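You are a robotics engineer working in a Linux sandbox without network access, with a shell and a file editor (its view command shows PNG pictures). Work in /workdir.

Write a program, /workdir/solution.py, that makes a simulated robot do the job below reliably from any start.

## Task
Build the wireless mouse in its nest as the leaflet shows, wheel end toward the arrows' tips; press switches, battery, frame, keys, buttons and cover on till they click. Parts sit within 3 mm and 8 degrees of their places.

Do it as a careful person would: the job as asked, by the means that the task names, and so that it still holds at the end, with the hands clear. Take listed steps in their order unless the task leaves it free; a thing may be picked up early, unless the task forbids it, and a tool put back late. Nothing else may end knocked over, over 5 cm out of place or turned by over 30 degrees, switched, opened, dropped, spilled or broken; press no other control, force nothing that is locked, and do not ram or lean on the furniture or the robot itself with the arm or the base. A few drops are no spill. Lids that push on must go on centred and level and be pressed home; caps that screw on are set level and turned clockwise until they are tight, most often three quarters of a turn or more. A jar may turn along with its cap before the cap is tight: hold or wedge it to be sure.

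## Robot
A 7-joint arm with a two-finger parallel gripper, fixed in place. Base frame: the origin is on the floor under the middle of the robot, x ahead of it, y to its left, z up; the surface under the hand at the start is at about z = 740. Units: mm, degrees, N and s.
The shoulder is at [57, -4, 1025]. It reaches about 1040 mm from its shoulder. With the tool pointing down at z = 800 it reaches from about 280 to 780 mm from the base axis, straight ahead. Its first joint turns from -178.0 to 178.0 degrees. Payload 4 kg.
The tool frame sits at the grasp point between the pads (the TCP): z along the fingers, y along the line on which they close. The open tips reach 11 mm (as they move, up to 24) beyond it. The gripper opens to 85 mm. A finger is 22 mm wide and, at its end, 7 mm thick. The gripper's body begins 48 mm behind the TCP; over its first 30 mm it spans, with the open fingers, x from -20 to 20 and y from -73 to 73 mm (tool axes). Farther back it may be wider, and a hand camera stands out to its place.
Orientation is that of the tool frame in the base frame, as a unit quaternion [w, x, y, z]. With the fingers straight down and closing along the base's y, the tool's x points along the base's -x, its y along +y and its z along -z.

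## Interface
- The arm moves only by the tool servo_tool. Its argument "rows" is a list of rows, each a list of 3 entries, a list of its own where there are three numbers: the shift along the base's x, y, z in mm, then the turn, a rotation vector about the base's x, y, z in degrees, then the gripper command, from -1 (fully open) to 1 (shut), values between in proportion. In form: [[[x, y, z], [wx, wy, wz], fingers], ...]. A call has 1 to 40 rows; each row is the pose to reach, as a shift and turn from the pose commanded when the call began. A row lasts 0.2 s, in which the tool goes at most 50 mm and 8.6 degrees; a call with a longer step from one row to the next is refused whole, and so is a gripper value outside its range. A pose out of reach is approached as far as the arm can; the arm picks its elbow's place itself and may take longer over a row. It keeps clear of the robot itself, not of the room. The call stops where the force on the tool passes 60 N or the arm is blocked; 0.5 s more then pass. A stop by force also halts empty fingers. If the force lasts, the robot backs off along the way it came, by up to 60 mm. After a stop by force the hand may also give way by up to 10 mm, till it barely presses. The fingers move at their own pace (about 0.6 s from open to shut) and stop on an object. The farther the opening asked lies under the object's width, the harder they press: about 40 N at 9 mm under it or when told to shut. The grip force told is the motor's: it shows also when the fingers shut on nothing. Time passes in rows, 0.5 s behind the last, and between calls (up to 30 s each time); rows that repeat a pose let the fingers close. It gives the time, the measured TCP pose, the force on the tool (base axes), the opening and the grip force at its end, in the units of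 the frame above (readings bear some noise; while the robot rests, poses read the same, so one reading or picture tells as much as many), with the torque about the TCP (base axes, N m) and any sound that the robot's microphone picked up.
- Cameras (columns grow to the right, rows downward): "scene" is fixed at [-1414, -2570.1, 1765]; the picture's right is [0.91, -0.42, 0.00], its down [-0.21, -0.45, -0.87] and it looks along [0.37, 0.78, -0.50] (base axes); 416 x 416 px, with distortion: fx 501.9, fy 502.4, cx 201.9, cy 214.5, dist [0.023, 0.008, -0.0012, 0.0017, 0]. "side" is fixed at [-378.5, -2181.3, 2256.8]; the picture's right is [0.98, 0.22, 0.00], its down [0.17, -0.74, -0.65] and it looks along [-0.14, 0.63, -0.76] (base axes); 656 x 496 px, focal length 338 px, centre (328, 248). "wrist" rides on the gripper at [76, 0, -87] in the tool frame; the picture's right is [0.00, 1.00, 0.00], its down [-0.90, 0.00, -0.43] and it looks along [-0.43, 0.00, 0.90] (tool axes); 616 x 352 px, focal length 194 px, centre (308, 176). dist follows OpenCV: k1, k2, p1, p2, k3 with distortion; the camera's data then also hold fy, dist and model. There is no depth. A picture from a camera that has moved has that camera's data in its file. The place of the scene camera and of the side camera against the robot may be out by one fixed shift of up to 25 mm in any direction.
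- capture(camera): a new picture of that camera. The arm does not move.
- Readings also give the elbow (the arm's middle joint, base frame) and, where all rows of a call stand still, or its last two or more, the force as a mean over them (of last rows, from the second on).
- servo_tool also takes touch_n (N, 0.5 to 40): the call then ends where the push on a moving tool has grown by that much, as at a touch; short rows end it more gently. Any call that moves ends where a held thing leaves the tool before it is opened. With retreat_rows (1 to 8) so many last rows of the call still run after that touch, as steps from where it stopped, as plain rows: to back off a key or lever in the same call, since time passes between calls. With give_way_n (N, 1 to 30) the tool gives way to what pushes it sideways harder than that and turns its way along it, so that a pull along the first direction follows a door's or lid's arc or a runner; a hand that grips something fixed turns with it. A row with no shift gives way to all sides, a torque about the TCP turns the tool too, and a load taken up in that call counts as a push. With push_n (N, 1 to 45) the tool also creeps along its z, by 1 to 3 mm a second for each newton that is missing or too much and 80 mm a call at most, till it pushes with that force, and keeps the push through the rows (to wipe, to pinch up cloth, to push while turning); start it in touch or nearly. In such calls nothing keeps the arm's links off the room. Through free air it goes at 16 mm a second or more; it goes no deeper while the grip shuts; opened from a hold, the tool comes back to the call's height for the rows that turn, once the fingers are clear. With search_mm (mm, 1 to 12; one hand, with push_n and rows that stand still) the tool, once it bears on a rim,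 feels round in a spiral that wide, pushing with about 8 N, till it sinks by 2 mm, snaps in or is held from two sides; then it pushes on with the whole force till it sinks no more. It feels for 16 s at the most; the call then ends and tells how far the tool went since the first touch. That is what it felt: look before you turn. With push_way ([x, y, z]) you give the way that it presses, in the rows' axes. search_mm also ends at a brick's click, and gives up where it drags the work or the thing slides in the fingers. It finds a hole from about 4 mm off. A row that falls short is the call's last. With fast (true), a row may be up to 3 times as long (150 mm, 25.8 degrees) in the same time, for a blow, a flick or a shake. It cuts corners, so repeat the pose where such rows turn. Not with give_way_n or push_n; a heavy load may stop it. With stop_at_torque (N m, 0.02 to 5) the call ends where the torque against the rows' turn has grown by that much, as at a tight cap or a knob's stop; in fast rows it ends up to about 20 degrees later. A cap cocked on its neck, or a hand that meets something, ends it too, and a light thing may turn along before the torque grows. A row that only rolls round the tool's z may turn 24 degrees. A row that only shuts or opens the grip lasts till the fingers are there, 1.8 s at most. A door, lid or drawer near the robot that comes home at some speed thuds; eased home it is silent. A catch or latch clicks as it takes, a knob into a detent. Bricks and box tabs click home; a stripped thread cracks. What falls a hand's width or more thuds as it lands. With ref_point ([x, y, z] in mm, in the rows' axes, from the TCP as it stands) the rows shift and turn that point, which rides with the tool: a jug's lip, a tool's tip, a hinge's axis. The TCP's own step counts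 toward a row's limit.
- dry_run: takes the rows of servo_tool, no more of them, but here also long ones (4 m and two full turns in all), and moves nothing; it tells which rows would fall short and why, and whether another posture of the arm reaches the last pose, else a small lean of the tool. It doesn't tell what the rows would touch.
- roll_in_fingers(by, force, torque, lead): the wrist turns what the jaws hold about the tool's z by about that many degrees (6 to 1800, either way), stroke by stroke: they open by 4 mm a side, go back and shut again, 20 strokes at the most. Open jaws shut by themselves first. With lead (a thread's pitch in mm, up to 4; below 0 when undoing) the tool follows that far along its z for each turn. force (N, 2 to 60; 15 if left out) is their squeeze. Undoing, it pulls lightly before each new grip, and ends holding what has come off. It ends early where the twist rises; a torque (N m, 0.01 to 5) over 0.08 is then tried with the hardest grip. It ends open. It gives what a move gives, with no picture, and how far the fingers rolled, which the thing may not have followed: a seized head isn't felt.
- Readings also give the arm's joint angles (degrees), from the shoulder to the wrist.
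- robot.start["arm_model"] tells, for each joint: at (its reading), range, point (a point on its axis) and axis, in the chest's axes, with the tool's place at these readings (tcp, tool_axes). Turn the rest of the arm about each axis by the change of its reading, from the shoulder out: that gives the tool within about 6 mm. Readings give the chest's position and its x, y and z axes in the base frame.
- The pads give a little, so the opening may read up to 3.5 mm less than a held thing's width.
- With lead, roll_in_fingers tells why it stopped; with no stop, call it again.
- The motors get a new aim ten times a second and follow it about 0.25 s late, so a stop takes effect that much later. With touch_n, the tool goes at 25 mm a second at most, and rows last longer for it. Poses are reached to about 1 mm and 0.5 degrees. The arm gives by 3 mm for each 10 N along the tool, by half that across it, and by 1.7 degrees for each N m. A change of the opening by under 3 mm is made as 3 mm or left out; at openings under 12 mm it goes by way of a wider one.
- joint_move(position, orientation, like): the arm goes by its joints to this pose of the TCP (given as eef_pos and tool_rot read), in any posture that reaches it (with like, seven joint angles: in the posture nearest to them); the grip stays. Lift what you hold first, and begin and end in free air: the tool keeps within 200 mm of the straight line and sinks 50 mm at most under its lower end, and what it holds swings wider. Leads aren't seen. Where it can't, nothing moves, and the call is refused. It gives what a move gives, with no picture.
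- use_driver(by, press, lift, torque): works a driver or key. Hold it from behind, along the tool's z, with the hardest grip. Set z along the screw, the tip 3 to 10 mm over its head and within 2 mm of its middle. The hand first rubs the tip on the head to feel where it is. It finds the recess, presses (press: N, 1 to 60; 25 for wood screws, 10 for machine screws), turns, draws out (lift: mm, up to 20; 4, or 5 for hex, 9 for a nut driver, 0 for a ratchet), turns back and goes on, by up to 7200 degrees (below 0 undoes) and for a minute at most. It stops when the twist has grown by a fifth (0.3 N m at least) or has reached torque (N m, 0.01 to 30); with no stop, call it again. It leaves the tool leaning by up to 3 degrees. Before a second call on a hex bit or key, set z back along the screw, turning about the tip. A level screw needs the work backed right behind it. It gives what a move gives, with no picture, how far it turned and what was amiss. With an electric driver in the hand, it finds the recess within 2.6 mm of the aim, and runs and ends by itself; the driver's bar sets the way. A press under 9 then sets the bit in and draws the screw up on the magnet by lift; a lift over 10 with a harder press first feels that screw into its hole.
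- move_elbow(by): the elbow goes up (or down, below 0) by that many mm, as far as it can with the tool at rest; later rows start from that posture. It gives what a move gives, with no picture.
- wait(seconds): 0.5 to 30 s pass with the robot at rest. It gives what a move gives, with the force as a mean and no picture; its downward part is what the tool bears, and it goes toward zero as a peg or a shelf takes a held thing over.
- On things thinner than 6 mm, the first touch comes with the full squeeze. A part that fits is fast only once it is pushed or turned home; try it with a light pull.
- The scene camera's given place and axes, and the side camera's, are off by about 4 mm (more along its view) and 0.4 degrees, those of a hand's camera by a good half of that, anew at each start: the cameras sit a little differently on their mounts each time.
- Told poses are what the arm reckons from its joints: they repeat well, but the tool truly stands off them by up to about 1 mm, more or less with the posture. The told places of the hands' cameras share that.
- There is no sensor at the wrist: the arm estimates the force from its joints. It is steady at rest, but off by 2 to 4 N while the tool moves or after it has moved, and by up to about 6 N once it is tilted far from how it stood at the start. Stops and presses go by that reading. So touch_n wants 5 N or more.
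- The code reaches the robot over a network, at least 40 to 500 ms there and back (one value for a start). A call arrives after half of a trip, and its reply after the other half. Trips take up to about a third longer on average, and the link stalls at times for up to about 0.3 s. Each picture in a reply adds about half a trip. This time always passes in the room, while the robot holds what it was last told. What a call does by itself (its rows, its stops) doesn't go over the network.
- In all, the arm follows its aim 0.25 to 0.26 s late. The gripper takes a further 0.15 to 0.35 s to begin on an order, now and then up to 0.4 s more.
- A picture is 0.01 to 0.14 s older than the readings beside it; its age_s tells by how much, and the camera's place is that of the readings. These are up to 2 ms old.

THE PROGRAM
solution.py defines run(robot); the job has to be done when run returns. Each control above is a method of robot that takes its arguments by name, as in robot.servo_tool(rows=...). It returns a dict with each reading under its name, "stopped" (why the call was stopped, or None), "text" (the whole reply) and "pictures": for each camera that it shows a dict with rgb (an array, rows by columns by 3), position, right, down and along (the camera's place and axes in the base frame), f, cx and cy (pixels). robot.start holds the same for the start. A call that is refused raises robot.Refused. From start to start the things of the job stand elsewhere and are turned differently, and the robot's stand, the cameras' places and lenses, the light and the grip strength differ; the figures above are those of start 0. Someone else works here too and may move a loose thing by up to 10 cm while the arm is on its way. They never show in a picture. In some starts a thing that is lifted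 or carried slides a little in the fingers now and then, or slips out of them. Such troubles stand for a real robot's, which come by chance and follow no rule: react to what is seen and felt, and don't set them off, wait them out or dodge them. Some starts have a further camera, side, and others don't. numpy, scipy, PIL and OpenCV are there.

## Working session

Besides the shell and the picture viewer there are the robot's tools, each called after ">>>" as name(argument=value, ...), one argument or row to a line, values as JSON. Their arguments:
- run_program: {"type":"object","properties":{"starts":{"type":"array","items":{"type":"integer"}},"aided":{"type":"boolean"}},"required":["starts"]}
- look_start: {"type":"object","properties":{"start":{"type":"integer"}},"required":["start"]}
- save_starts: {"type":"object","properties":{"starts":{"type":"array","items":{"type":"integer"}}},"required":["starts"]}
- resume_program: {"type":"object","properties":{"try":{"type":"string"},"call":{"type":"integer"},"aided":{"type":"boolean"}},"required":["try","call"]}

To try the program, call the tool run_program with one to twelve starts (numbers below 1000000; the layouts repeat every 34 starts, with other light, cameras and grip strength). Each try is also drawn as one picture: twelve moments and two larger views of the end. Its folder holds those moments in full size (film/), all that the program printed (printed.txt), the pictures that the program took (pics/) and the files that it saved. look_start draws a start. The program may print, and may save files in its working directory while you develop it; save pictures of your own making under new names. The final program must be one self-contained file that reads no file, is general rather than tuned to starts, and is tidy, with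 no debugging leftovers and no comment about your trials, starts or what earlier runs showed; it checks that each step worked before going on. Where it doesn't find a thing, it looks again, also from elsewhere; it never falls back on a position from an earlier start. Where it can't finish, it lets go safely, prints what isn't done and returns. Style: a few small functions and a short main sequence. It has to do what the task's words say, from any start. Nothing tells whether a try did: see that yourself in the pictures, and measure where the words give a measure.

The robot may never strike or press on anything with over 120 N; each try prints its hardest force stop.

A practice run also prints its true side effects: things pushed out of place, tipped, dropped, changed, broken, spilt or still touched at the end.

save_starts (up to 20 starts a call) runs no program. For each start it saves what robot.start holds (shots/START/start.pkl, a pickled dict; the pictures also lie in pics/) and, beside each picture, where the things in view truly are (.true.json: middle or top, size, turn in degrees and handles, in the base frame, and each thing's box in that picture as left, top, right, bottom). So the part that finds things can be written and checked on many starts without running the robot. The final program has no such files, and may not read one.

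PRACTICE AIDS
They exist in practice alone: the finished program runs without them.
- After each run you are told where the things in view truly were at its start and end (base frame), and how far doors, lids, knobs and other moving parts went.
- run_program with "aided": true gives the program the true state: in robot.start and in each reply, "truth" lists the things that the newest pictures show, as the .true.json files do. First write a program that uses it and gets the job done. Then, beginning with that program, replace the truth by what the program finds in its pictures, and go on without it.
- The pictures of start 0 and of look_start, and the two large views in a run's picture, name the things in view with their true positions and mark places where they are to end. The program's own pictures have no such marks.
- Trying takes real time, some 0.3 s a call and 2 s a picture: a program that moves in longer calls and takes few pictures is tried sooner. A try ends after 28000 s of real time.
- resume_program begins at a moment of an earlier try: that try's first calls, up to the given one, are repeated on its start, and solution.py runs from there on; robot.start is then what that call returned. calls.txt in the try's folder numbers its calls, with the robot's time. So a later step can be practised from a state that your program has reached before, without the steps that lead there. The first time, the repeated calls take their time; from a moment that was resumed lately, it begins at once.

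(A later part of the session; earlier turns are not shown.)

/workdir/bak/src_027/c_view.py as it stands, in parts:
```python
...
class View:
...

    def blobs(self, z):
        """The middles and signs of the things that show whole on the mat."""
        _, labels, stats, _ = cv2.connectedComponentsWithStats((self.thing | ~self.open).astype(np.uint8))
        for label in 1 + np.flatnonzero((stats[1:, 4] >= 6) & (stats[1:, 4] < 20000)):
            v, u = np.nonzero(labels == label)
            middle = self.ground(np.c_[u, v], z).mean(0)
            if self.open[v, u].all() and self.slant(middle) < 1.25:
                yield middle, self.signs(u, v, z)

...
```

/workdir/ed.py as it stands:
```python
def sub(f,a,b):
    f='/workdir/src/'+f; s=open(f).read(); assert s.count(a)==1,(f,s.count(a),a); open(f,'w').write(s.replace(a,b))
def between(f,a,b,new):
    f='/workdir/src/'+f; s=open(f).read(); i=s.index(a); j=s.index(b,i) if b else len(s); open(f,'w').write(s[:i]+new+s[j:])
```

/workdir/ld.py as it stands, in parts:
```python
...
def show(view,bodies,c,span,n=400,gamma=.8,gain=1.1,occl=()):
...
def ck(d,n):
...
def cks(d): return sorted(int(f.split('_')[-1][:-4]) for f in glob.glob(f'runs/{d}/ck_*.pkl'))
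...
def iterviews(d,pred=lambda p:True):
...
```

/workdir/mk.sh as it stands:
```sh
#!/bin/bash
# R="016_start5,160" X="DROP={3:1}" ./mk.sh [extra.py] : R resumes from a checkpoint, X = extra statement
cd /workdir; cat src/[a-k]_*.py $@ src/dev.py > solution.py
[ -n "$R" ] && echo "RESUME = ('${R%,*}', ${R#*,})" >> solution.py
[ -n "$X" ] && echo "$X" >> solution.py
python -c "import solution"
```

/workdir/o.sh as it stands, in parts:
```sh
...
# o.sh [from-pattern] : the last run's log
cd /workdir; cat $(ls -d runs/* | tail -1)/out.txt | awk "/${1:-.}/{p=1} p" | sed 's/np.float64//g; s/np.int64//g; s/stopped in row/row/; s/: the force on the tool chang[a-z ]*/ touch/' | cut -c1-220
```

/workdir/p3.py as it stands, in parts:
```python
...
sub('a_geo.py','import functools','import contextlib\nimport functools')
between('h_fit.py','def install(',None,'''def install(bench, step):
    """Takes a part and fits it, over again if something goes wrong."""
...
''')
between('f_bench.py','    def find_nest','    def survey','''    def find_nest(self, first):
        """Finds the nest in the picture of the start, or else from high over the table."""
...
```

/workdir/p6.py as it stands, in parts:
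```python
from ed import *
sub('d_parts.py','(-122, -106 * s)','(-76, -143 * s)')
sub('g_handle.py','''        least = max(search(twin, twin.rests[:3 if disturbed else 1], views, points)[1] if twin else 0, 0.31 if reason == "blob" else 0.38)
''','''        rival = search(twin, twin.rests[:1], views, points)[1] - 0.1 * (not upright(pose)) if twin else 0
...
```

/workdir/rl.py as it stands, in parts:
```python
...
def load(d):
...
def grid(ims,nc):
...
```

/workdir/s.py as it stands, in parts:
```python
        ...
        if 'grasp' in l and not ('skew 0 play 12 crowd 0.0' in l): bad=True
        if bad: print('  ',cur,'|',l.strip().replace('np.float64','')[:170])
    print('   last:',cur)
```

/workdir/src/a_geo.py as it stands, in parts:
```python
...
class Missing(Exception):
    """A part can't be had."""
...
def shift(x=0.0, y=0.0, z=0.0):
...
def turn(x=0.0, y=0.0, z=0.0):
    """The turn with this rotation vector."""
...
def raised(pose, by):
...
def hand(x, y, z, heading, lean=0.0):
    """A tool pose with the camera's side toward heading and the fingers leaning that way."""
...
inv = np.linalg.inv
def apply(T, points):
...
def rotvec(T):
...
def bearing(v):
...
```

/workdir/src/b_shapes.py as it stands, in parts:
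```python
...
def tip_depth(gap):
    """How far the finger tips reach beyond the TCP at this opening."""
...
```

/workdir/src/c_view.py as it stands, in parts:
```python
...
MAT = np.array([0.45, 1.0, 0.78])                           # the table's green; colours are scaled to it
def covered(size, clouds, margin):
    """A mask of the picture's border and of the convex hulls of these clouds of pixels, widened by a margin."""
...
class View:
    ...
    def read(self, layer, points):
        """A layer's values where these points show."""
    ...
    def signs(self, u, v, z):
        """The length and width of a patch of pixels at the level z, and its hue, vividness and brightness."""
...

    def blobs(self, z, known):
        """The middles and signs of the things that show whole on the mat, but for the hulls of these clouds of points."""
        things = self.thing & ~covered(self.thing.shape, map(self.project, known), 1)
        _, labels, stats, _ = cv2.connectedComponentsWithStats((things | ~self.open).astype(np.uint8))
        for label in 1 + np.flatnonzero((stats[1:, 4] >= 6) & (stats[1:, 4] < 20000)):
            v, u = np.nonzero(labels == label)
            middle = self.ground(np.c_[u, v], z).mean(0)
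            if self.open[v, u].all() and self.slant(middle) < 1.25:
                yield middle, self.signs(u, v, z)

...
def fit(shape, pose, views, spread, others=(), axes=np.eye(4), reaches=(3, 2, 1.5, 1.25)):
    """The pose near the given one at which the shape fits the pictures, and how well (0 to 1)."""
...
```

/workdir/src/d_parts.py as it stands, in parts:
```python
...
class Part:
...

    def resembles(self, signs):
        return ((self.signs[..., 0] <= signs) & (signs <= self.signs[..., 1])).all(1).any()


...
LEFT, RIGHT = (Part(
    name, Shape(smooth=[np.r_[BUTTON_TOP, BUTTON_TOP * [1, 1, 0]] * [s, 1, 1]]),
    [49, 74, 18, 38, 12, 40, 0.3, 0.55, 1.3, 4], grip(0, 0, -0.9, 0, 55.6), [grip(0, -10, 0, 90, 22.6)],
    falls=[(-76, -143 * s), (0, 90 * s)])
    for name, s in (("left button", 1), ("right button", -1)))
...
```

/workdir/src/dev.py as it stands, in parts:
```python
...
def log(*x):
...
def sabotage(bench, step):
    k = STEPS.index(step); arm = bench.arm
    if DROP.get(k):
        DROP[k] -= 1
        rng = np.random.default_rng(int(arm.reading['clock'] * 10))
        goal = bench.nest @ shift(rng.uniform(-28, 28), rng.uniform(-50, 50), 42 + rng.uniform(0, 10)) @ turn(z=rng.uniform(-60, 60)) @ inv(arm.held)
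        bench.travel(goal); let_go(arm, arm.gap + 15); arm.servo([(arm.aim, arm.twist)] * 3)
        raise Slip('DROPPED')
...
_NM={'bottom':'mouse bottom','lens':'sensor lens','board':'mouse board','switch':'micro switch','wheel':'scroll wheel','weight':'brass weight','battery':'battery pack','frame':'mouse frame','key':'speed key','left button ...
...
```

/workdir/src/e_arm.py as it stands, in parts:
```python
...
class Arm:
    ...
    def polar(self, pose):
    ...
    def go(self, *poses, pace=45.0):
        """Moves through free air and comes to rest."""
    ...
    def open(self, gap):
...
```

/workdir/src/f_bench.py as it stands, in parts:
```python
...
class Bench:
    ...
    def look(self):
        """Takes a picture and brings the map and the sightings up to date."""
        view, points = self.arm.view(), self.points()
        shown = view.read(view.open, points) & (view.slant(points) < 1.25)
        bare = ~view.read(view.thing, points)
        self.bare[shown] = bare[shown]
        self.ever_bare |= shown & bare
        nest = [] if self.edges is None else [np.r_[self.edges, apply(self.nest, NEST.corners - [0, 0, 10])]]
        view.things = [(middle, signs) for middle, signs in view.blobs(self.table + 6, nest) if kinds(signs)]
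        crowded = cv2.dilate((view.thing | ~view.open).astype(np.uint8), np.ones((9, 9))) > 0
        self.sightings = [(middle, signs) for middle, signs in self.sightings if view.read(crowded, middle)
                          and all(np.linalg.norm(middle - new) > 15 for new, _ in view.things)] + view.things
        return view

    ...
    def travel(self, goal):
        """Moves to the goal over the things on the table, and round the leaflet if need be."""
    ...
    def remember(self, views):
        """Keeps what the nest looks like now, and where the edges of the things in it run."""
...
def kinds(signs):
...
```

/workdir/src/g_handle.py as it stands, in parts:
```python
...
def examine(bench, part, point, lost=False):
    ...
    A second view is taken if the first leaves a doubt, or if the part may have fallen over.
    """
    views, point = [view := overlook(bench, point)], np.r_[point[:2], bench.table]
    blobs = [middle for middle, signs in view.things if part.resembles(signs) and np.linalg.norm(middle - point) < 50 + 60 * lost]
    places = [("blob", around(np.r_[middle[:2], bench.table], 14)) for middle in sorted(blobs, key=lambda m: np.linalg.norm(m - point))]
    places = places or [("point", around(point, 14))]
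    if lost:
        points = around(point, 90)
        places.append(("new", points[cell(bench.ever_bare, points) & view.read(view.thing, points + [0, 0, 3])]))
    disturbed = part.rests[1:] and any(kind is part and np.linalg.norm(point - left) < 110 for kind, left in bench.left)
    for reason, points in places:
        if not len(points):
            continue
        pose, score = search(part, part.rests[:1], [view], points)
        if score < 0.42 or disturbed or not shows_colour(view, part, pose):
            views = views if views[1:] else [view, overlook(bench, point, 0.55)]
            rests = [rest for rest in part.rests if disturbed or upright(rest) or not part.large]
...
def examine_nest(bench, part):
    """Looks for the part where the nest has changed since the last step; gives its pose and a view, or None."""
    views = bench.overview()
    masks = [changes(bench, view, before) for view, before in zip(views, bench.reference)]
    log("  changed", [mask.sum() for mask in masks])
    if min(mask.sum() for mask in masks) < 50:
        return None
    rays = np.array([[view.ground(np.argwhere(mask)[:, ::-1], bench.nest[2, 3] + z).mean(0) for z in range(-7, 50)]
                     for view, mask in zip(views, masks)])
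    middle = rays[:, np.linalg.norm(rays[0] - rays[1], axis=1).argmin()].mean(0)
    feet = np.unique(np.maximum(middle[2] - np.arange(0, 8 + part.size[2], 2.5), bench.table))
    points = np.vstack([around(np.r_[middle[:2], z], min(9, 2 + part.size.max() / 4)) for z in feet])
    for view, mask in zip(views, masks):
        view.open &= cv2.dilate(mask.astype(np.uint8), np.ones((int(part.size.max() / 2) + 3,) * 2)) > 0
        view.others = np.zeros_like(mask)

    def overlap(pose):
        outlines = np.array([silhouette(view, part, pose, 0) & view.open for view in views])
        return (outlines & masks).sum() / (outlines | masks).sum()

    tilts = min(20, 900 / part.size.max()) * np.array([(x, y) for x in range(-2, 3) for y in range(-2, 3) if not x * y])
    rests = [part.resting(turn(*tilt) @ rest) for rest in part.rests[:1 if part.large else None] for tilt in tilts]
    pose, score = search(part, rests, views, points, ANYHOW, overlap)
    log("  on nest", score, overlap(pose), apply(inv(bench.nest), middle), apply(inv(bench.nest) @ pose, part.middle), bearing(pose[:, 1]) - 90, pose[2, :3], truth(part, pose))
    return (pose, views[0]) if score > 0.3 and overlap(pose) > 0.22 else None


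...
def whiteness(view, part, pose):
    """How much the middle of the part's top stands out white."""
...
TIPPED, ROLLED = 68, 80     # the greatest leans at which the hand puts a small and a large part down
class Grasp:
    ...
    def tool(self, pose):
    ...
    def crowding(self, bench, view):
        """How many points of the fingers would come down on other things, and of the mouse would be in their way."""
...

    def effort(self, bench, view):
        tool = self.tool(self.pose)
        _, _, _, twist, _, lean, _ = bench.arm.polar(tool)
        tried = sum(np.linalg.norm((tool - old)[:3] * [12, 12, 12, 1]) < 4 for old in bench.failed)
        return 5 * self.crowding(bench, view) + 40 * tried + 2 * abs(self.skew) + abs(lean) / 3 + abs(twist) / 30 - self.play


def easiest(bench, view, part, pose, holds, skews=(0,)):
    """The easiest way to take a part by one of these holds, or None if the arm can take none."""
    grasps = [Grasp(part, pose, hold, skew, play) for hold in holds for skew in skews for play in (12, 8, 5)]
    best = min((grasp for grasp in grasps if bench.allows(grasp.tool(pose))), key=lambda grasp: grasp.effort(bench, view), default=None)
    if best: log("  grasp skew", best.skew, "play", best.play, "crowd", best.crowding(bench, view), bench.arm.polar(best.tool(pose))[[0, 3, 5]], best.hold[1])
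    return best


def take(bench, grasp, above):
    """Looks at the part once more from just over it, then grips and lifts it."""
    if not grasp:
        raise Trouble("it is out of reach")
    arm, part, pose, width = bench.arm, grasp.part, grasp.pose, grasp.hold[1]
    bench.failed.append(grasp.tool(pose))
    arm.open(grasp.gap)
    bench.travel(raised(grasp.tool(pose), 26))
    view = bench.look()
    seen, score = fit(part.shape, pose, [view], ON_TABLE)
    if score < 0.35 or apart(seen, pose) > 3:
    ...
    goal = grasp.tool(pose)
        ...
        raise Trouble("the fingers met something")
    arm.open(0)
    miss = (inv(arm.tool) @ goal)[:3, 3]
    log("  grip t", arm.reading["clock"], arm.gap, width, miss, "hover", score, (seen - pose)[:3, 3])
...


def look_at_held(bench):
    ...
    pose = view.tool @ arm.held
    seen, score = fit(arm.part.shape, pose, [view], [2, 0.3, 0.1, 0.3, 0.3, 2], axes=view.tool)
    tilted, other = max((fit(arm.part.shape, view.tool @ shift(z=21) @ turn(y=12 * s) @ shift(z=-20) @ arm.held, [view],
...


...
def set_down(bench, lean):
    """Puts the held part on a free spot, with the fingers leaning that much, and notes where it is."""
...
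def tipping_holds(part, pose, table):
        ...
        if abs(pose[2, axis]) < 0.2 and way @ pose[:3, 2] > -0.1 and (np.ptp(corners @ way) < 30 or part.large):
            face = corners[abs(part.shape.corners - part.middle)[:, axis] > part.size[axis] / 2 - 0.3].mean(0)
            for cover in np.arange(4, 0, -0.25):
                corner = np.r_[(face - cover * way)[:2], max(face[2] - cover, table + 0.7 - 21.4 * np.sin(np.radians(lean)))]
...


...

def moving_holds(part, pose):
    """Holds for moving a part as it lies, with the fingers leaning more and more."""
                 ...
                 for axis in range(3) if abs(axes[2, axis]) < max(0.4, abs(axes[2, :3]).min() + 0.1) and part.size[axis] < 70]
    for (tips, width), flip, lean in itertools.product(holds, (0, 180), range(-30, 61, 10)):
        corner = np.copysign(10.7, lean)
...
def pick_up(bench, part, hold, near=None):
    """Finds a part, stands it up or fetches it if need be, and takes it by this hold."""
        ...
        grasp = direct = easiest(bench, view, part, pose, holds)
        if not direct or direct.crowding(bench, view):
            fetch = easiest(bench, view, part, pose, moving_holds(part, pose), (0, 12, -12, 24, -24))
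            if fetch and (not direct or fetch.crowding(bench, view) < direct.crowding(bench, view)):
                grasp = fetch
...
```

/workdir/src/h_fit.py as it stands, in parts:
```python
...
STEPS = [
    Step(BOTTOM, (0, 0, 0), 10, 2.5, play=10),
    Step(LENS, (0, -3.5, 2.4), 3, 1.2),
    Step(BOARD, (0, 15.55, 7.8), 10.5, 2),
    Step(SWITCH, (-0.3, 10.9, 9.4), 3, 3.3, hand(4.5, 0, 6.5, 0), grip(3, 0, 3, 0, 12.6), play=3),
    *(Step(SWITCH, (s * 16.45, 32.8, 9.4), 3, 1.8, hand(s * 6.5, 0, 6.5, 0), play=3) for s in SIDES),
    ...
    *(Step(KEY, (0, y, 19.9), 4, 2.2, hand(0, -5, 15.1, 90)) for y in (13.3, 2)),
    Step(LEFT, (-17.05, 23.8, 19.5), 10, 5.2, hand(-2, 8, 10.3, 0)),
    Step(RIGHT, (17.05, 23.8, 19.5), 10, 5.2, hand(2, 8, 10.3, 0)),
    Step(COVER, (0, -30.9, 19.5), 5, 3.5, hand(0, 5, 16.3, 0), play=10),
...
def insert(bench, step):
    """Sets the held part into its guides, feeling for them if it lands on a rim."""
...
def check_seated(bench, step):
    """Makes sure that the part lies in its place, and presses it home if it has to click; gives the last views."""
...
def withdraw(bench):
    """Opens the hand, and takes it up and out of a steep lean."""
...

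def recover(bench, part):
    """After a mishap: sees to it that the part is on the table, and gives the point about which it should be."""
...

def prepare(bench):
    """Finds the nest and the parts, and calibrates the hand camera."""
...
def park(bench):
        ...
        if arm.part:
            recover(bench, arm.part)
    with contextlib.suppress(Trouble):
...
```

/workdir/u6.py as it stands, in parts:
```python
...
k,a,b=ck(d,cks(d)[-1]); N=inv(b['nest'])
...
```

```bash
cd /workdir && c(){ sed 's/np.float64//g; s/np.int64//g' | cut -c1-170; }; for s in 2 9; do tac runs/041_start$s/out.txt | awk '/== key/{exit} {print}' | tac | awk '/examine left/{p=1} p' | grep -v "base\|white\|elbow" | head -42 | c; echo; done
```

```text
  examine left button blob 1 0.56 True True [557.98 188.31 740.13] 56.73 1.0 T[-109.9  -74.6    0. ] y-19 t0 z[740.0, 756.0]
  examine left button blob 1 0.84 True True [668.42 262.15 740.13] 76.13 1.0 T[ 0.5 -0.7  0. ] y0 t0 z[740.0, 756.0]
  grasp skew 0 play 12 crowd 0.0 [662.5   52.82  -0.  ] 55.6
  grip t 1473.0 55.5 55.6 [0.12 0.07 0.89] hover 0.86 [-0.08  0.11  0.13]
  held [-0.77  0.03 -0.03] [ 0.05 -0.1  -0.36] 0.63 slid [-0.3  -0.01 -1.18] -2.98 0.83 T[ 0.1 -0.9 -1.2] y1 t1 z[762.0, 779.0]
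  held [ 0.02  0.04 -0.03] [ 0.06 -0.09 -0.  ] 0.58 slid [ 0.59 -0.06 -1.32] -2.8 0.83 T[ 0.2  0.2 -1.5] y0 t1 z[795.0, 812.0]
  DEPTH [-0.27  0.38  3.73]
    servo [] [-4.52 -3.19 10.46]  [-15.3, -12.7, 19.9] 34.0 [('heard', 'snap')]
  TROUBLE 679 missed
  changed [(2255), (2519)]
  on nest 0.6 0.77 [-15.61  23.75  26.  ] [-16.43  24.56  28.04] -44.99 [-0.03  0.    1.  ] T[ 0.5 -1.3  0.2] y0 t0 z[770.0, 786.0]
  grasp skew 45 play 12 crowd 0.0 [605.38 -48.75  58.12] 55.6
    servo [] [ 4.63 -9.56 13.18]  [4.0, -9.9, 24.7] 11.2 [('heard', 'pop, pop')]
  grip t 1546.7 11.2 55.6 [-13.85  -9.49   2.52] hover 0.77 [ 0.08 -0.02  0.15]
  TROUBLE 691 the fingers missed it
    servo [] [-0.17 -0.36 -0.62]  [4.5, 0.6, -2.8] 19.2 [('heard', 'pop')]
  changed [(3489), (3654)]
  on nest 0.75 0.67 [-11.33  20.8   26.  ] [-17.74  24.14  29.1 ] -45.34 [0.01 0.   1.  ] T[ 0.2 -0.7  0.2] y1 t0 z[771.0, 787.0]
  grasp skew 15 play 12 crowd 0.0 [617.39 -79.7    0.69] 55.6
    servo [] [-3.7  -6.7  11.58]  [-16.2, -19.4, 24.5] 37.2 [('heard', 'snap')]
  grip t 1591.9 37.2 55.6 [-0.6  -7.76 11.54] hover 0.62 [-0.09  0.04 -0.1 ]
  TROUBLE 705 the fingers missed it
  changed [(3918), (4056)]
  on nest 0.64 0.62 [-8.12 18.41 24.  ] [-17.05  24.6   27.77] -45.38 [0. 0. 1.] T[ 0.1 -0.8 -0.1] y1 t0 z[770.0, 786.0]
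  grasp skew 0 play 12 crowd 22.36 [616.91  86.59  59.96] 55.6
  grip t 1635.0 4.0 55.6 [-14.67  -0.94   2.98] hover 0.66 [-0.03  0.02  0.09]
  TROUBLE 718 the fingers missed it
  changed [(23737), (19388)]
  on nest 0.34 0.23 [17.43  7.68 23.  ] [19.24  9.84 44.41] 71.98 [ 0.08 -0.53  0.85] T[-16.7 -20.9  11.5] y174 t7 z[773.0, 794.0]
  grasp skew 0 play 12 crowd 0.0 [604.79 -59.71   0.  ] 23.25
  grip t 1682.3 0.0 23.25 [-0.12 -0.12  0.42] hover 0.47 [-0.6   0.2  -0.46]
  TROUBLE 732 the fingers missed it
  changed [(23772), (19793)]
  on nest 0.49 0.13 [17.4   7.99 22.  ] [25.98  5.31 27.6 ] -99.09 [0.23 0.05 0.97] T[-15.2 -28.9  -5.3] y3 t7 z[773.0, 794.0]
  examine left button point 2 0.42 True False [479.44 422.74 749.7 ] -97.89 -0.95 T[-21.4 -22.8 -40.8] y4 t7 z[773.0, 794.0]
  examine left button new 2 0.42 True False [479.62 422.7  749.7 ] -97.85 -0.95 T[-21.2 -22.8 -40.8] y4 t7 z[773.0, 794.0]
  examine left button blob 1 0.57 True True [558.35 188.34 740.13] 56.5 1.0 T[  58.5 -259.5  -35. ] y158 t7 z[773.0, 794.0]
  NOTE survey
  examine left button blob 1 0.56 True True [558.01 188.5  740.13] 56.84 1.0 T[  58.1 -259.4  -35. ] y159 t7 z[773.0, 794.0]
  NOTE survey
  examine left button blob 1 0.56 True True [558.04 188.51 740.13] 56.89 1.0 T[  58.2 -259.4  -35. ] y159 t7 z[773.0, 794.0]
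  examine left button point 2 0.37 True False [479.56 422.96 749.7 ] -98.04 -0.95 T[-21.2 -22.5 -40.8] y4 t7 z[773.0, 794.0]

  examine left button blob 1 0.94 True True [360.28 -97.32 740.25] 73.76 1.0 T[ 0.4 -0.2  0.2] y-0 t0 z[740.0, 756.0]
  grasp skew 0 play 12 crowd 0.0 [315.66  91.72  -0.  ] 55.6
  grip t 1195.9 55.7 55.6 [-0.03  0.29  0.88] hover 0.78 [-0.    0.11  0.15]
  held [-0.88  0.11 -0.04] [-0.02 -0.12  0.52] 0.7 slid [ 0.09  0.11 -0.25] 5.75 0.57 T[ 0.2 -0.1 -1. ] y-1 t1 z[761.0, 778.0]
  held [ 0.02  0.04 -0.04] [ 0.01 -0.12 -0.  ] 0.75 slid [ 0.1  -0.01 -0.41] -2.15 0.86 T[ 0.1  0.  -0.3] y-1 t1 z[794.0, 811.0]
  DEPTH [-0.11  0.35  3.73]
    servo [] [-4.31  1.09  6.43]  [-10.7, 0.4, 13.7] 40.6 [('heard', 'snap')]
  TROUBLE 579 missed
  changed [(2738), (2944)]
  on nest 0.64 0.83 [-15.58  23.89  25.  ] [-16.87  24.63  27.8 ] -89.91 [0.   0.01 1.  ] T[-0.  -0.2  0.1] y0 t0 z[770.0, 786.0]
  grasp skew 0 play 12 crowd 20.0 [550.42  85.87  59.86] 55.6
  grip t 1267.9 62.4 55.6 [-0.54  0.15  1.  ] hover 0.45 [-0.03  0.47 -0.04]
  TROUBLE 592 the fingers missed it
  changed [(2750), (2962)]
  on nest 0.59 0.84 [-15.22  23.48  26.  ] [-16.85  24.54  28.09] -90.0 [0.01 0.01 1.  ] T[-0.1 -0.2  0.3] y0 t0 z[770.0, 786.0]
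  grasp skew 0 play 12 crowd 22.36 [550.37  85.78  59.64] 55.6
  grip t 1312.0 62.4 55.6 [-0.14  0.29  0.6 ] hover 0.48 [-0.04  0.08  0.03]
  TROUBLE 607 the fingers missed it
  changed [(2722), (2933)]
  on nest 0.65 0.84 [-15.37  23.81  25.  ] [-16.84  24.77  27.49] -90.36 [0.   0.01 1.  ] T[ 0.1 -0.2 -0.3] y-0 t0 z[770.0, 786.0]
  grasp skew 0 play 12 crowd 20.0 [550.48  85.42  59.77] 55.6
    servo [] [0. 0. 0.] stopped in row 3: the held thing left the too [-9.0, 4.5, 11.8] 17.6 [('heard', 'pop')]
  grip t 1356.9 17.6 55.6 [-15.52   9.32   0.17] hover 0.44 [-0.01  1.09 -0.14]
  TROUBLE 622 the fingers missed it
    servo [] [ 5.02 -4.82 -7.67]  [5.4, -0.7, -2.5] 25.6 
  changed [(20344), (18749)]
  on nest 0.45 0.09 [-0.02  2.66 20.  ] [ 1.79  0.72 27.75] -132.86 [0.14 0.03 0.99] T[-36.   -7.8  -3. ] y1 t10 z[770.0, 791.0]
  examine left button point 2 0.35 True False [602.25  34.01 752.05] 45.67 0.0 T[-13.2   3.6 -29.1] y180 t10 z[770.0, 791.0]
  examine left button new 2 0.45 True False [591.53  20.87 749.83] -130.66 -0.95 T[-28.8 -12.6 -38.6] y3 t10 z[770.0, 791.0]
  examine left button blob 1 0.53 True True [ 521.82 -272.57  740.25] 31.74 1.0 T[ -99.  -308.5  -32.8] y166 t10 z[770.0, 791.0]
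  NOTE survey
  examine left button blob 1 0.56 True True [ 521.69 -272.15  740.25] 31.76 1.0 T[ -99.1 -308.1  -32.8] y166 t10 z[770.0, 791.0]
  NOTE survey
  examine left button blob 1 0.55 True True [ 521.57 -272.38  740.25] 31.75 1.0 T[ -99.3 -308.3  -32.8] y166 t10 z[770.0, 791.0]
  examine left button point 2 0.35 True False [608.49  37.7  740.25] -134.31 1.0 T[-12.7   1.6 -32.8] y-0 t10 z[770.0, 791.0]
  examine left button new 2 0.42 True False [591.83  20.78 749.83] -131.15 -0.95 T[-28.5 -12.7 -38.6] y3 t10 z[770.0, 791.0]
  examine left button point 2 0.35 True False [602.81  33.21 752.05] 45.77 0.0 T[-12.6   2.8 -29.1] y180 t10 z[770.0, 791.0]
  examine left button new 2 0.41 True False [588.27  23.17 749.83] -128.91 -0.95 T[-32.1 -10.3 -38.6] y5 t10 z[770.0, 791.0]
  examine left button point 2 0.35 True False [602.65  33.41 752.05] 45.32 0.0 T[-12.8   3.  -29.1] y179 t10 z[770.0, 791.0]
  examine left button new 2 0.37 True False [588.39  22.97 749.83] -128.96 -0.95 T[-32.  -10.5 -38.6] y5 t10 z[770.0, 791.0]
  examine left button point 2 0.41 True False [600.52  34.33 752.05] 45.71 -0.0 T[-14.9   4.  -29.1] y180 t10 z[770.0, 791.0]
  examine left button new 2 0.42 True False [615.94  13.31 752.05] -133.46 -0.0 T[-10.5 -28.4 -29.1] y1 t10 z[770.0, 791.0]
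```

```bash
cd /workdir && cat > w3.py <<'E'
# true offset of each part at release against where it finally sits
from ld import *
import collections
from multiprocessing import Pool
def one(d):
    out=[]; C=cks(d); k,a,b=ck(d,C[-1]); N=inv(b['nest']); L=[]
    with open(f'runs/{d}/rec.pkl','rb') as f:
        while True:
            try: n,kw,r=pickle.load(f)
            except EOFError: break
            r.pop('pictures',None); L.append((n,kw,r))
    ks=[ck(d,c)[0] for c in C]
    for k,lo,hi in zip(ks,C,C[1:]+[len(L)-1]):
        st=STEPS[k]; want=apply(st.place,st.part.middle)
        def tr(r):
            T=[(apply(N,t['centre']),t) for t in r.get('truth') or [] if t['name']==_NM[st.part.name]]
            T=[t for t in T if np.linalg.norm(t[0]-want)<8]
            return np.r_[T[0][0]-want,T[0][1]['tilt']] if T else None
        rel=[i for i in range(lo,hi) if L[i][1].get('touch_n')==6 and L[i][2]['finger_gap']>3 and tr(L[i][2]) is not None]
        if rel and tr(L[hi][2]) is not None and tr(L[rel[-1]+1][2]) is not None: out.append((k,d,tr(L[rel[-1]][2]),tr(L[rel[-1]+1][2]),tr(L[hi][2])))
    return out
import ld; _NM=ld._NM
ds=[d[5:] for d in sorted(glob.glob('runs/03[3469]*'))]
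R=sum(Pool(4).map(one,ds),[]); pickle.dump(R,open('w3.pkl','wb'))
for k in range(17):
    A=np.array([r[2] for r in R if r[0]==k]); B=np.array([r[3] for r in R if r[0]==k]); F=np.array([r[4] for r in R if r[0]==k])
    if len(A): print(k,STEPS[k].part.name,len(A),'held-final',(A-F).mean(0),'sd',(A-F).std(0),'max',np.abs(A-F).max(0)[:3],'released z',round((B-F)[:,2].mean(),1),'final',F.mean(0)[:3])
E
nproc; python w3.py
```

```text
2
0 bottom 33 held-final [ 0.02 -0.11  0.18  0.15] sd [0.12 0.43 0.52 0.5 ] max [0.71 2.12 2.  ] released z 0.0 final [-0.07  0.37 -0.22]
1 lens 32 held-final [ 0.18 -0.02  0.19  3.03] sd [0.47 0.59 0.53 1.67] max [1.41 2.   2.  ] released z 0.0 final [0.35 0.42 0.13]
2 board 31 held-final [0.05 0.12 0.   0.  ] sd [0.25 0.29 0.   0.  ] max [0.71 1.   0.  ] released z 0.0 final [ 0.06  0.38 -0.22]
3 switch 32 held-final [0.35 0.25 2.91 0.41] sd [0.63 0.82 0.52 0.49] max [2.12 2.   4.  ] released z 1.1 final [ 0.53  0.3  -0.12]
4 switch 32 held-final [0.56 1.13 1.   0.31] sd [0.68 0.62 0.   0.46] max [2.   2.12 1.  ] released z 1.0 final [ 0.13 -0.21 -0.12]
5 switch 32 held-final [0.28 0.69 1.03 0.22] sd [0.55 0.58 0.17 0.41] max [1.42 2.   2.  ] released z 1.0 final [ 0.28  0.06 -0.12]
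6 wheel 32 held-final [ 0.02 -0.01 -0.    0.12] sd [0.22 0.28 0.   0.7 ] max [0.71 1.   0.  ] released z 0.0 final [-0.08  0.52 -0.52]
7 weight 32 held-final [ 0.08 -0.08  0.06  0.41] sd [0.24 0.24 0.24 0.55] max [1. 1. 1.] released z 0.0 final [-0.1   0.36 -0.53]
8 weight 32 held-final [ 0.04 -0.    0.06  0.53] sd [0.17 0.18 0.24 0.83] max [0.71 0.71 1.  ] released z 0.0 final [ 0.25  0.24 -0.53]
9 weight 30 held-final [ 0.04 -0.09  0.33  0.47] sd [0.29 0.27 0.79 0.81] max [1. 1. 3.] released z 0.0 final [ 0.43  0.38 -0.53]
10 battery 30 held-final [-0.03 -0.3   1.03  0.23] sd [0.45 0.46 0.18 0.42] max [1.   1.41 2.  ] released z 1.0 final [0.05 1.1  0.12]
11 frame 29 held-final [ 0.01 -0.34  1.03  0.14] sd [0.39 0.81 0.18 0.34] max [1. 3. 2.] released z 1.0 final [0.   1.2  0.37]
12 key 28 held-final [0.03 0.03 0.57 1.  ] sd [0.3  0.4  0.68 0.76] max [0.71 1.   3.  ] released z 0.5 final [-0.06  0.6   0.32]
13 key 28 held-final [ 0.09 -0.09  0.39  1.07] sd [0.32 0.32 0.49 0.65] max [1. 1. 1.] released z 0.4 final [-0.06  0.56  0.32]
14 left button 27 held-final [0.34 0.32 3.52 0.44] sd [0.69 0.64 0.57 0.57] max [2.   1.41 5.  ] released z 1.0 final [-0.15  0.41  0.38]
15 right button 27 held-final [-0.17  0.06  3.48  0.37] sd [0.66 0.65 0.69 0.48] max [1.41 1.42 5.  ] released z 1.1 final [0.12 0.19 0.38]
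16 cover 27 held-final [ 0.22 -0.45  1.    0.22] sd [0.42 0.45 0.   0.57] max [1. 1. 1.] released z 1.0 final [-0.02  0.74  0.98]
```

```bash
cd /workdir && cat > w4.py <<'E'
# held fits for buttons/cover against the truth
from ld import *
from multiprocessing import Pool
import ld; _NM=ld._NM
def one(d):
    out=[]; C=cks(d); ks=[ck(d,c)[0] for c in C]; b=ck(d,C[-1])[2]; N=inv(b['nest'])
    R={k:(lo,hi) for k,lo,hi in zip(ks,C,C[1:]+[9999]) if k in (14,15)}
    if not R: return out
    for v in iterviews(d,lambda p:any(lo<p['call']<hi for lo,hi in R.values()) and 54<p['gap']<57):
        k=[k for k,(lo,hi) in R.items() if lo<v.call<hi][0]; part=STEPS[k].part
        T=[t for t in v.truth if t['name']==_NM[part.name]]
        if not T or np.linalg.norm((N@v.tool)[:2,3])>45: continue
        pose=v.tool@shift(0,0,1.0+tip_depth(55.6))@inv(part.hold[0]); row=[]
        for sp in ([2,.3,.1,.3,.3,2],[2,.3,1,.3,.3,2],[2,.3,1,1,2,2],[1,.3,2,1,3,2]):
            p,s=fit(part.shape,pose,[v],sp,axes=v.tool)
            row.append(np.r_[N[:3,:3]@(apply(p,part.middle)-T[0]['centre']),s,rotvec(N@p)[:2]])
        row.append(np.r_[N[:3,:3]@(apply(pose,part.middle)-T[0]['centre']),0,0,T[0]['tilt']])
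        out.append((k,d,np.array(row)))
    return out
ds=[d[5:] for d in sorted(glob.glob('runs/03[3469]*')+glob.glob('runs/040*'))]
R=sum(Pool(2).map(one,ds),[]); pickle.dump(R,open('w4.pkl','wb'))
for k in (14,15):
    A=np.array([r[2] for r in R if r[0]==k]); print(k,len(A)); print(np.c_[A.mean(0),A.std(0),np.abs(A[:,:,0]).max(0)])
E
python w4.py
```

```text
14 31
[[-0.15 -0.12 -0.48  0.76 -0.04 -0.    0.69  0.39  0.61  0.07  0.16  0.13  2.09]
 [ 0.09 -0.14 -0.11  0.81 -0.05 -0.01  0.59  0.38  0.43  0.02  0.16  0.13  1.55]
 [ 0.1  -0.15 -0.19  0.84 -0.03  0.96  0.57  0.39  0.43  0.02  0.27  0.37  1.51]
 [ 0.15 -0.14 -0.14  0.85 -0.08  1.13  0.56  0.39  0.45  0.02  0.29  0.47  1.53]
 [ 0.16 -0.1  -0.49  0.    0.    0.39  0.63  0.38  0.62  0.    0.    0.61  1.77]]
15 29
[[-0.15 -0.05 -0.15  0.59  0.01 -0.03  0.48  0.46  0.72  0.06  0.15  0.12  1.53]
 [-0.28 -0.05 -0.36  0.61  0.   -0.03  0.54  0.45  0.56  0.04  0.15  0.12  1.3 ]
 [-0.28  0.03 -0.36  0.63 -0.46  0.16  0.5   0.45  0.48  0.05  0.26  0.34  1.35]
 [-0.29  0.04 -0.39  0.63 -0.48  0.24  0.54  0.44  0.47  0.05  0.28  0.56  1.52]
 [-0.05 -0.09 -0.15  0.    0.    0.21  0.51  0.44  0.73  0.    0.    0.41  1.23]]
```

```bash
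cd /workdir && python u6.py 040_start36 1186 1193 'left mouse button' | cut -c1-200;  awk '/== cover/{p=1} p' runs/040_start45/out.txt | sed 's/np.float64//g; s/np.int64//g' | cut -c1-170 | sed -n 5,22p; cat > w5.py <<'E'
from ld import *
ims=[]
for d,cs,P in (('040_start36',(1186,1193),(-78,30,0)),('040_start45',(1174,1180),(-80,-35,0))):
    b=ck(d,cks(d)[-1])[2]
    V=list(iterviews(d,lambda p:cs[0]<=p['call']<=cs[1]))[-2:]
    ims+=[show(v,[],apply(b['nest'],P),150,n=300,gamma=.7) for v in V]; print([v.call for v in V])
cv2.imwrite('v/a.png',grid(ims,4))
E
python w5.py
```

```text
1186 capture [([-81.2, 40.8, 1.3], 90, 88.0)]
1187 servo {} 2768.2 [ 72.5 -16.1  62.1] [-1.7, 2.1, 0.6] 85.1   [([-81.2, 40.8, 1.3], 90, 88.0)]
1188 capture [([-81.2, 40.8, 1.3], 90, 88.0)]
1189 servo {} 2772.2 [ 72.4 -16.   62.2] [-1.5, 2.2, 0.7] 68.3   [([-81.2, 40.8, 1.3], 90, 88.0)]
1190 servo {} 2776.4 [-77.   27.2  41.1] [0.4, 0.9, 0.8] 68.3   [([-81.2, 40.8, 1.3], 90, 88.0)]
1191 capture [([-81.2, 40.8, 1.3], 90, 88.0)]
1192 servo {'touch_n': 7} 2780.0 [-77.7  30.6  24.1] [-0.5, 1.4, 4.4] 68.3 : the force on the tool changed b  [([-81.2, 40.8, 1.3], 90, 167.0)]
1193 servo {} 2781.8 [-77.5  30.7  24. ] [-0.3, 1.4, 3.7] 76.4   [([-81.2, 40.8, 1.3], 90, 102.0)]
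  held [0.22 0.02 0.01] [0.   0.02 0.05] 0.83 slid [ 0.06  0.05 -0.31] -1.29 0.79 T[0.3 0.2 0.4] y0 t0 z[762.0, 779.0]
  TROUBLE 1169 DROPPED t 2426.8 in nest [-29.13  16.86  71.1 ]
  changed [(2874), (2083)]
  on nest 0.55 0.84 [-79.75 -31.82  -7.  ] [-73.97 -38.26   5.13] -13.52 [ 0.07 -0.35  0.93] T[-0.   4.   6.6] y-163 t166 z[733.0, 765.0]
  grasp skew 0 play 12 crowd 0.0 [494.61  -8.55   4.33] 52.7
  TROUBLE 1180 the fingers met something t 2453.8 in nest [-78.25 -31.13  19.6 ]
  changed [(2922), (2108)]
  on nest 0.6 0.8 [-80.15 -31.94  -7.  ] [-72.34 -35.14  11.04] 49.44 [-0.04 -0.51  0.86] T[ 3.1  2.4 12.5] y-100 t166 z[733.0, 765.0]
  grasp skew 0 play 12 crowd 0.0 [478.79 -37.45   0.52] 58
  grip t 2480.9 54.0 58 [-0.49  0.16 -0.09] hover 0.48 [0.07 0.   0.01]
  TROUBLE 1192 the fingers missed it t 2480.9 in nest [-82.82 -46.34  18.6 ]
  changed [(0), (0)]
  examine cover blob 2 0.46 True False [547.56 -48.44 755.33] -27.22 -0.99 T[-0.8 -0.2 -1.8] y-175 t167 z[734.0, 763.0]
  grasp skew 0 play 12 crowd 0.0 [499.19  65.87 -24.  ] 58
  grip t 2510.8 58.1 58 [ 0.3  -0.21  0.07] hover 0.5 [-0.64 -0.76 -0.15]
  spot [ 604.  -248.   740.5] 25 80
  examine cover blob 2 0.83 True True [ 588.59 -237.15  740.5 ] 72.59 1.0 T[ 0.4 -0.1  0.8] y-0 t0 z[740.0, 757.0]
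  grasp skew 0 play 12 crowd 0.0 [ 566.31 -173.1     0.  ] 58
[1188, 1191]
[1176, 1179]
```

View /workdir/v/a.png

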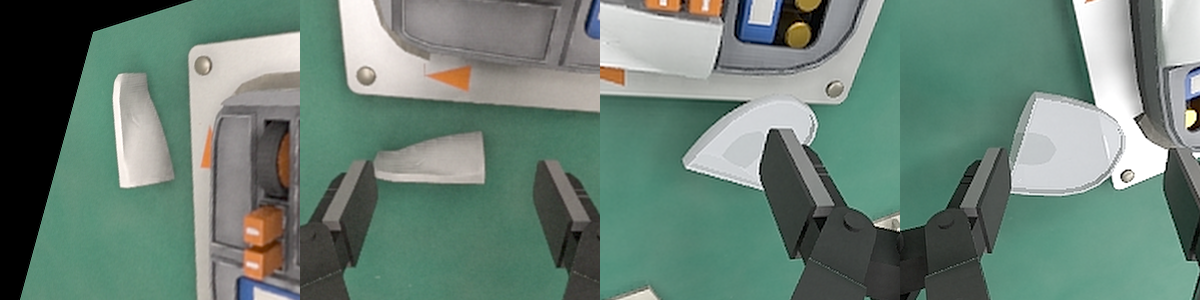

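```bash
cd /workdir && python - <<'E'
from ed import *
G='g_handle.py'
sub(G,"""            face = corners[abs(part.shape.corners - part.middle)[:, axis] > part.size[axis] / 2 - 0.3].mean(0)
""","""            face = corners[(part.shape.corners - part.middle)[:, axis] > part.size[axis] / 2 - 0.45].mean(0)
            face -= pose[:3, axis] * part.size[axis] / 2
""")
sub(G,"part.rests[:1 if part.large else None] for tilt","part.rests[:1 if part.size.max() > 100 else None] for tilt")
# snags
between(G,"    def effort(self, bench, view):","def easiest",'''    def snags(self, bench, view):
        """The crowding, and more if this grasp has failed before."""
        tool = self.tool(self.pose)
        return self.crowding(bench, view) + 8 * sum(np.linalg.norm((tool - old)[:3] * [12, 12, 12, 1]) < 4 for old in bench.failed)

    def effort(self, bench, view):
        _, _, _, twist, _, lean, _ = bench.arm.polar(self.tool(self.pose))
        return 5 * self.snags(bench, view) + 2 * abs(self.skew) + abs(lean) / 3 + abs(twist) / 30 - self.play


''')
sub(G,"if not direct or direct.crowding(bench, view):","if not direct or direct.snags(bench, view):")
sub(G,"fetch.crowding(bench, view) < direct.crowding(bench, view)","fetch.snags(bench, view) < direct.snags(bench, view)")
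sub(G,"""    arm.open(0)
    miss =""","""    if width > 20:
        arm.open(width - 6)
    if arm.gap > width - 4:
        arm.open(0)
    miss =""")
sub(G,"[view], [2, 0.3, 0.1, 0.3, 0.3, 2], axes=view.tool)","[view], [2, 0.3, 1 if arm.part in (LEFT, RIGHT) else 0.1, 0.3, 0.3, 2], axes=view.tool)")
sub(G,"def moving_holds(part, pose):","def moving_holds(part, pose, steepest):")
sub(G,"range(-30, 61, 10)):","range(-30, steepest + 1, 10)):")
sub(G,"moving_holds(part, pose), (0, 12","moving_holds(part, pose, 60), (0, 12")
sub(G,"view.read(view.thing, points + [0, 0, 3])]))","view.read(view.loose & part.tints(view), points + [0, 0, 3])]))")
sub('d_parts.py',"""    def resembles(self, signs):""",'''    def tints(self, view):
        """A mask of the pixels that have about the part's colour."""
        tint = np.moveaxis(view.tint - MAT[::2], -1, 0)
        low, high = self.signs[:, 2, 0].min() - 8, self.signs[:, 2, 1].max() + 8
        return (low < bearing(tint)) & (bearing(tint) < high) & (np.hypot(*tint) > 0.7 * self.signs[0, 3, 0])

    def resembles(self, signs):''')
between('c_view.py',"    def blobs(self, z, known):","        for label in",'''    def blobs(self, z):
        """The middles and signs of the loose things that show whole on the mat."""
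        _, labels, stats, _ = cv2.connectedComponentsWithStats((self.loose | ~self.open).astype(np.uint8))
''')
between('f_bench.py',"        view.things = [(middle","        crowded =",'''        view.loose = view.thing & ~covered(view.thing.shape, map(view.project, nest), 1)
        view.things = [(middle, signs) for middle, signs in view.blobs(self.table + 6) if kinds(signs)]
''')
H='h_fit.py'
sub(H,"10, 5.2, hand(-2","10, 6, hand(-2"); sub(H,"10, 5.2, hand(2","10, 6, hand(2")
between(H,"def recover(bench, part):","def prepare",'''def lies_in_place(bench, step, pose, view):
    """Whether a part that was found in the nest lies in its own place, the right way round."""
    part, off = step.part, inv(bench.nest @ step.place) @ pose
    return (np.linalg.norm(off[:2, 3]) < 2.5 and off[2, 3] < step.lodged + 1 and (not part.spot or whiteness(view, part, pose) > 0.15)
            and min(np.linalg.norm(rotvec(off @ turn(z=angle))) for angle in part.turns) < 16)


def put_back(bench):
    """Puts the held part on the table; gives the point where it lies."""
    arm = bench.arm
    arm.go(raised(arm.aim, 20), pace=8)
    set_down(bench, np.clip(arm.polar(arm.aim)[5], -30, TIPPED))
    return bench.left[-1][1]


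def recover(bench, step, may_stay):
    """After a mishap: gets the part onto the table, and gives the point about which it should be.

    If it may stay, and lies in its place, it is left there and no point is given.
    """
    arm, part = bench.arm, step.part
    if not arm.part:
        bench.left.append((part, np.r_[arm.tool[:2, 3], bench.table]))
        withdraw(bench)
        if not (found := examine_nest(bench, part)):
            return bench.left[-1][1]
        pose, view = found
        if may_stay and lies_in_place(bench, step, pose, view):
            log("  NOTE stays")
            return None
        take(bench, easiest(bench, view, part, pose, moving_holds(part, pose, 30), range(-45, 46, 15)), view)
    return put_back(bench)


def install(bench, step):
    """Takes a part and fits it, over again if something goes wrong."""
    log("==", step.part.name, "call", REC.n)
    bench.failed, bench.arm.clicked = [], False
    for attempt in range(12):
        try:
            near = recover(bench, step, may_stay=attempt % 2) if attempt else None
            if near is not None or not attempt:
                pick_up(bench, step.part, step.hold, near)
                sabotage(bench, step)
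                insert(bench, step)
            views = check_seated(bench, step)
            bench.fitted.append(step)
            return bench.remember(views)
        except Trouble as trouble:
            log("  TROUBLE", REC.n, trouble, "t", bench.arm.reading["clock"], "in nest", (inv(bench.nest) @ bench.arm.tool)[:3, 3])
            reason = trouble
    raise Missing(f"the {step.part.name} couldn't be fitted: {reason}")


''')
sub(H,"recover(bench, arm.part)","put_back(bench)")
E
grep -n "may_stay\|clicked" src/*.py | cut -c1-150
```

```text
src/dev.py:43:    arm = Arm.__new__(Arm); vars(arm).update(a); arm.robot = REC; arm.clicked = False
src/e_arm.py:28:        self.mount, self.offsets, self.clicked = MOUNT, [], False
src/e_arm.py:70:        self.clicked |= "snap" in str(reading.get("heard"))
src/h_fit.py:58:        arm.clicked = False
src/h_fit.py:65:        if arm.clicked or (arm.tool - goal)[2, 3] <= step.lodged:
src/h_fit.py:82:        log("  TOP", top, (arm.tool - tool)[:3, 3], "CLICK" if arm.clicked else "NOCLICK")
src/h_fit.py:84:        if arm.clicked:
src/h_fit.py:96:    if bench.arm.clicked:
src/h_fit.py:135:def recover(bench, step, may_stay):
src/h_fit.py:147:        if may_stay and lies_in_place(bench, step, pose, view):
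src/h_fit.py:157:    bench.failed, bench.arm.clicked = [], False
src/h_fit.py:160:            near = recover(bench, step, may_stay=attempt % 2) if attempt else None
src/x_probe.py:10:        arm.clicked = False
src/x_probe.py:13:        out.append("(%.1f,%.1f)->%.1f%s" % (start[0], start[1], end[2], "*" if arm.clicked else ""))
src/x_probe.py:14:        if arm.clicked: break
src/x_probe.py:17:    if arm.clicked: arm.land = lambda pose: arm.__delattr__("land")
src/x_search.py:8:        arm.clicked = False
```

```bash
cd /workdir && python - <<'E'
from ed import *
sub('dev.py',"        bench.travel(goal); let_go","        if rng.uniform() < 0.5: goal = raised(bench.nest @ step.place @ inv(arm.held), max(step.entry, 10) + 14 - rng.uniform(0, 10))\n        bench.travel(goal); let_go")
E
X="DROP={k:1 for k in (0,1,2,3,5,6,7,9,10,11,12,14,15,16)}" ./mk.sh; cp -r src bak/src_042
```

```text
(no output)
```

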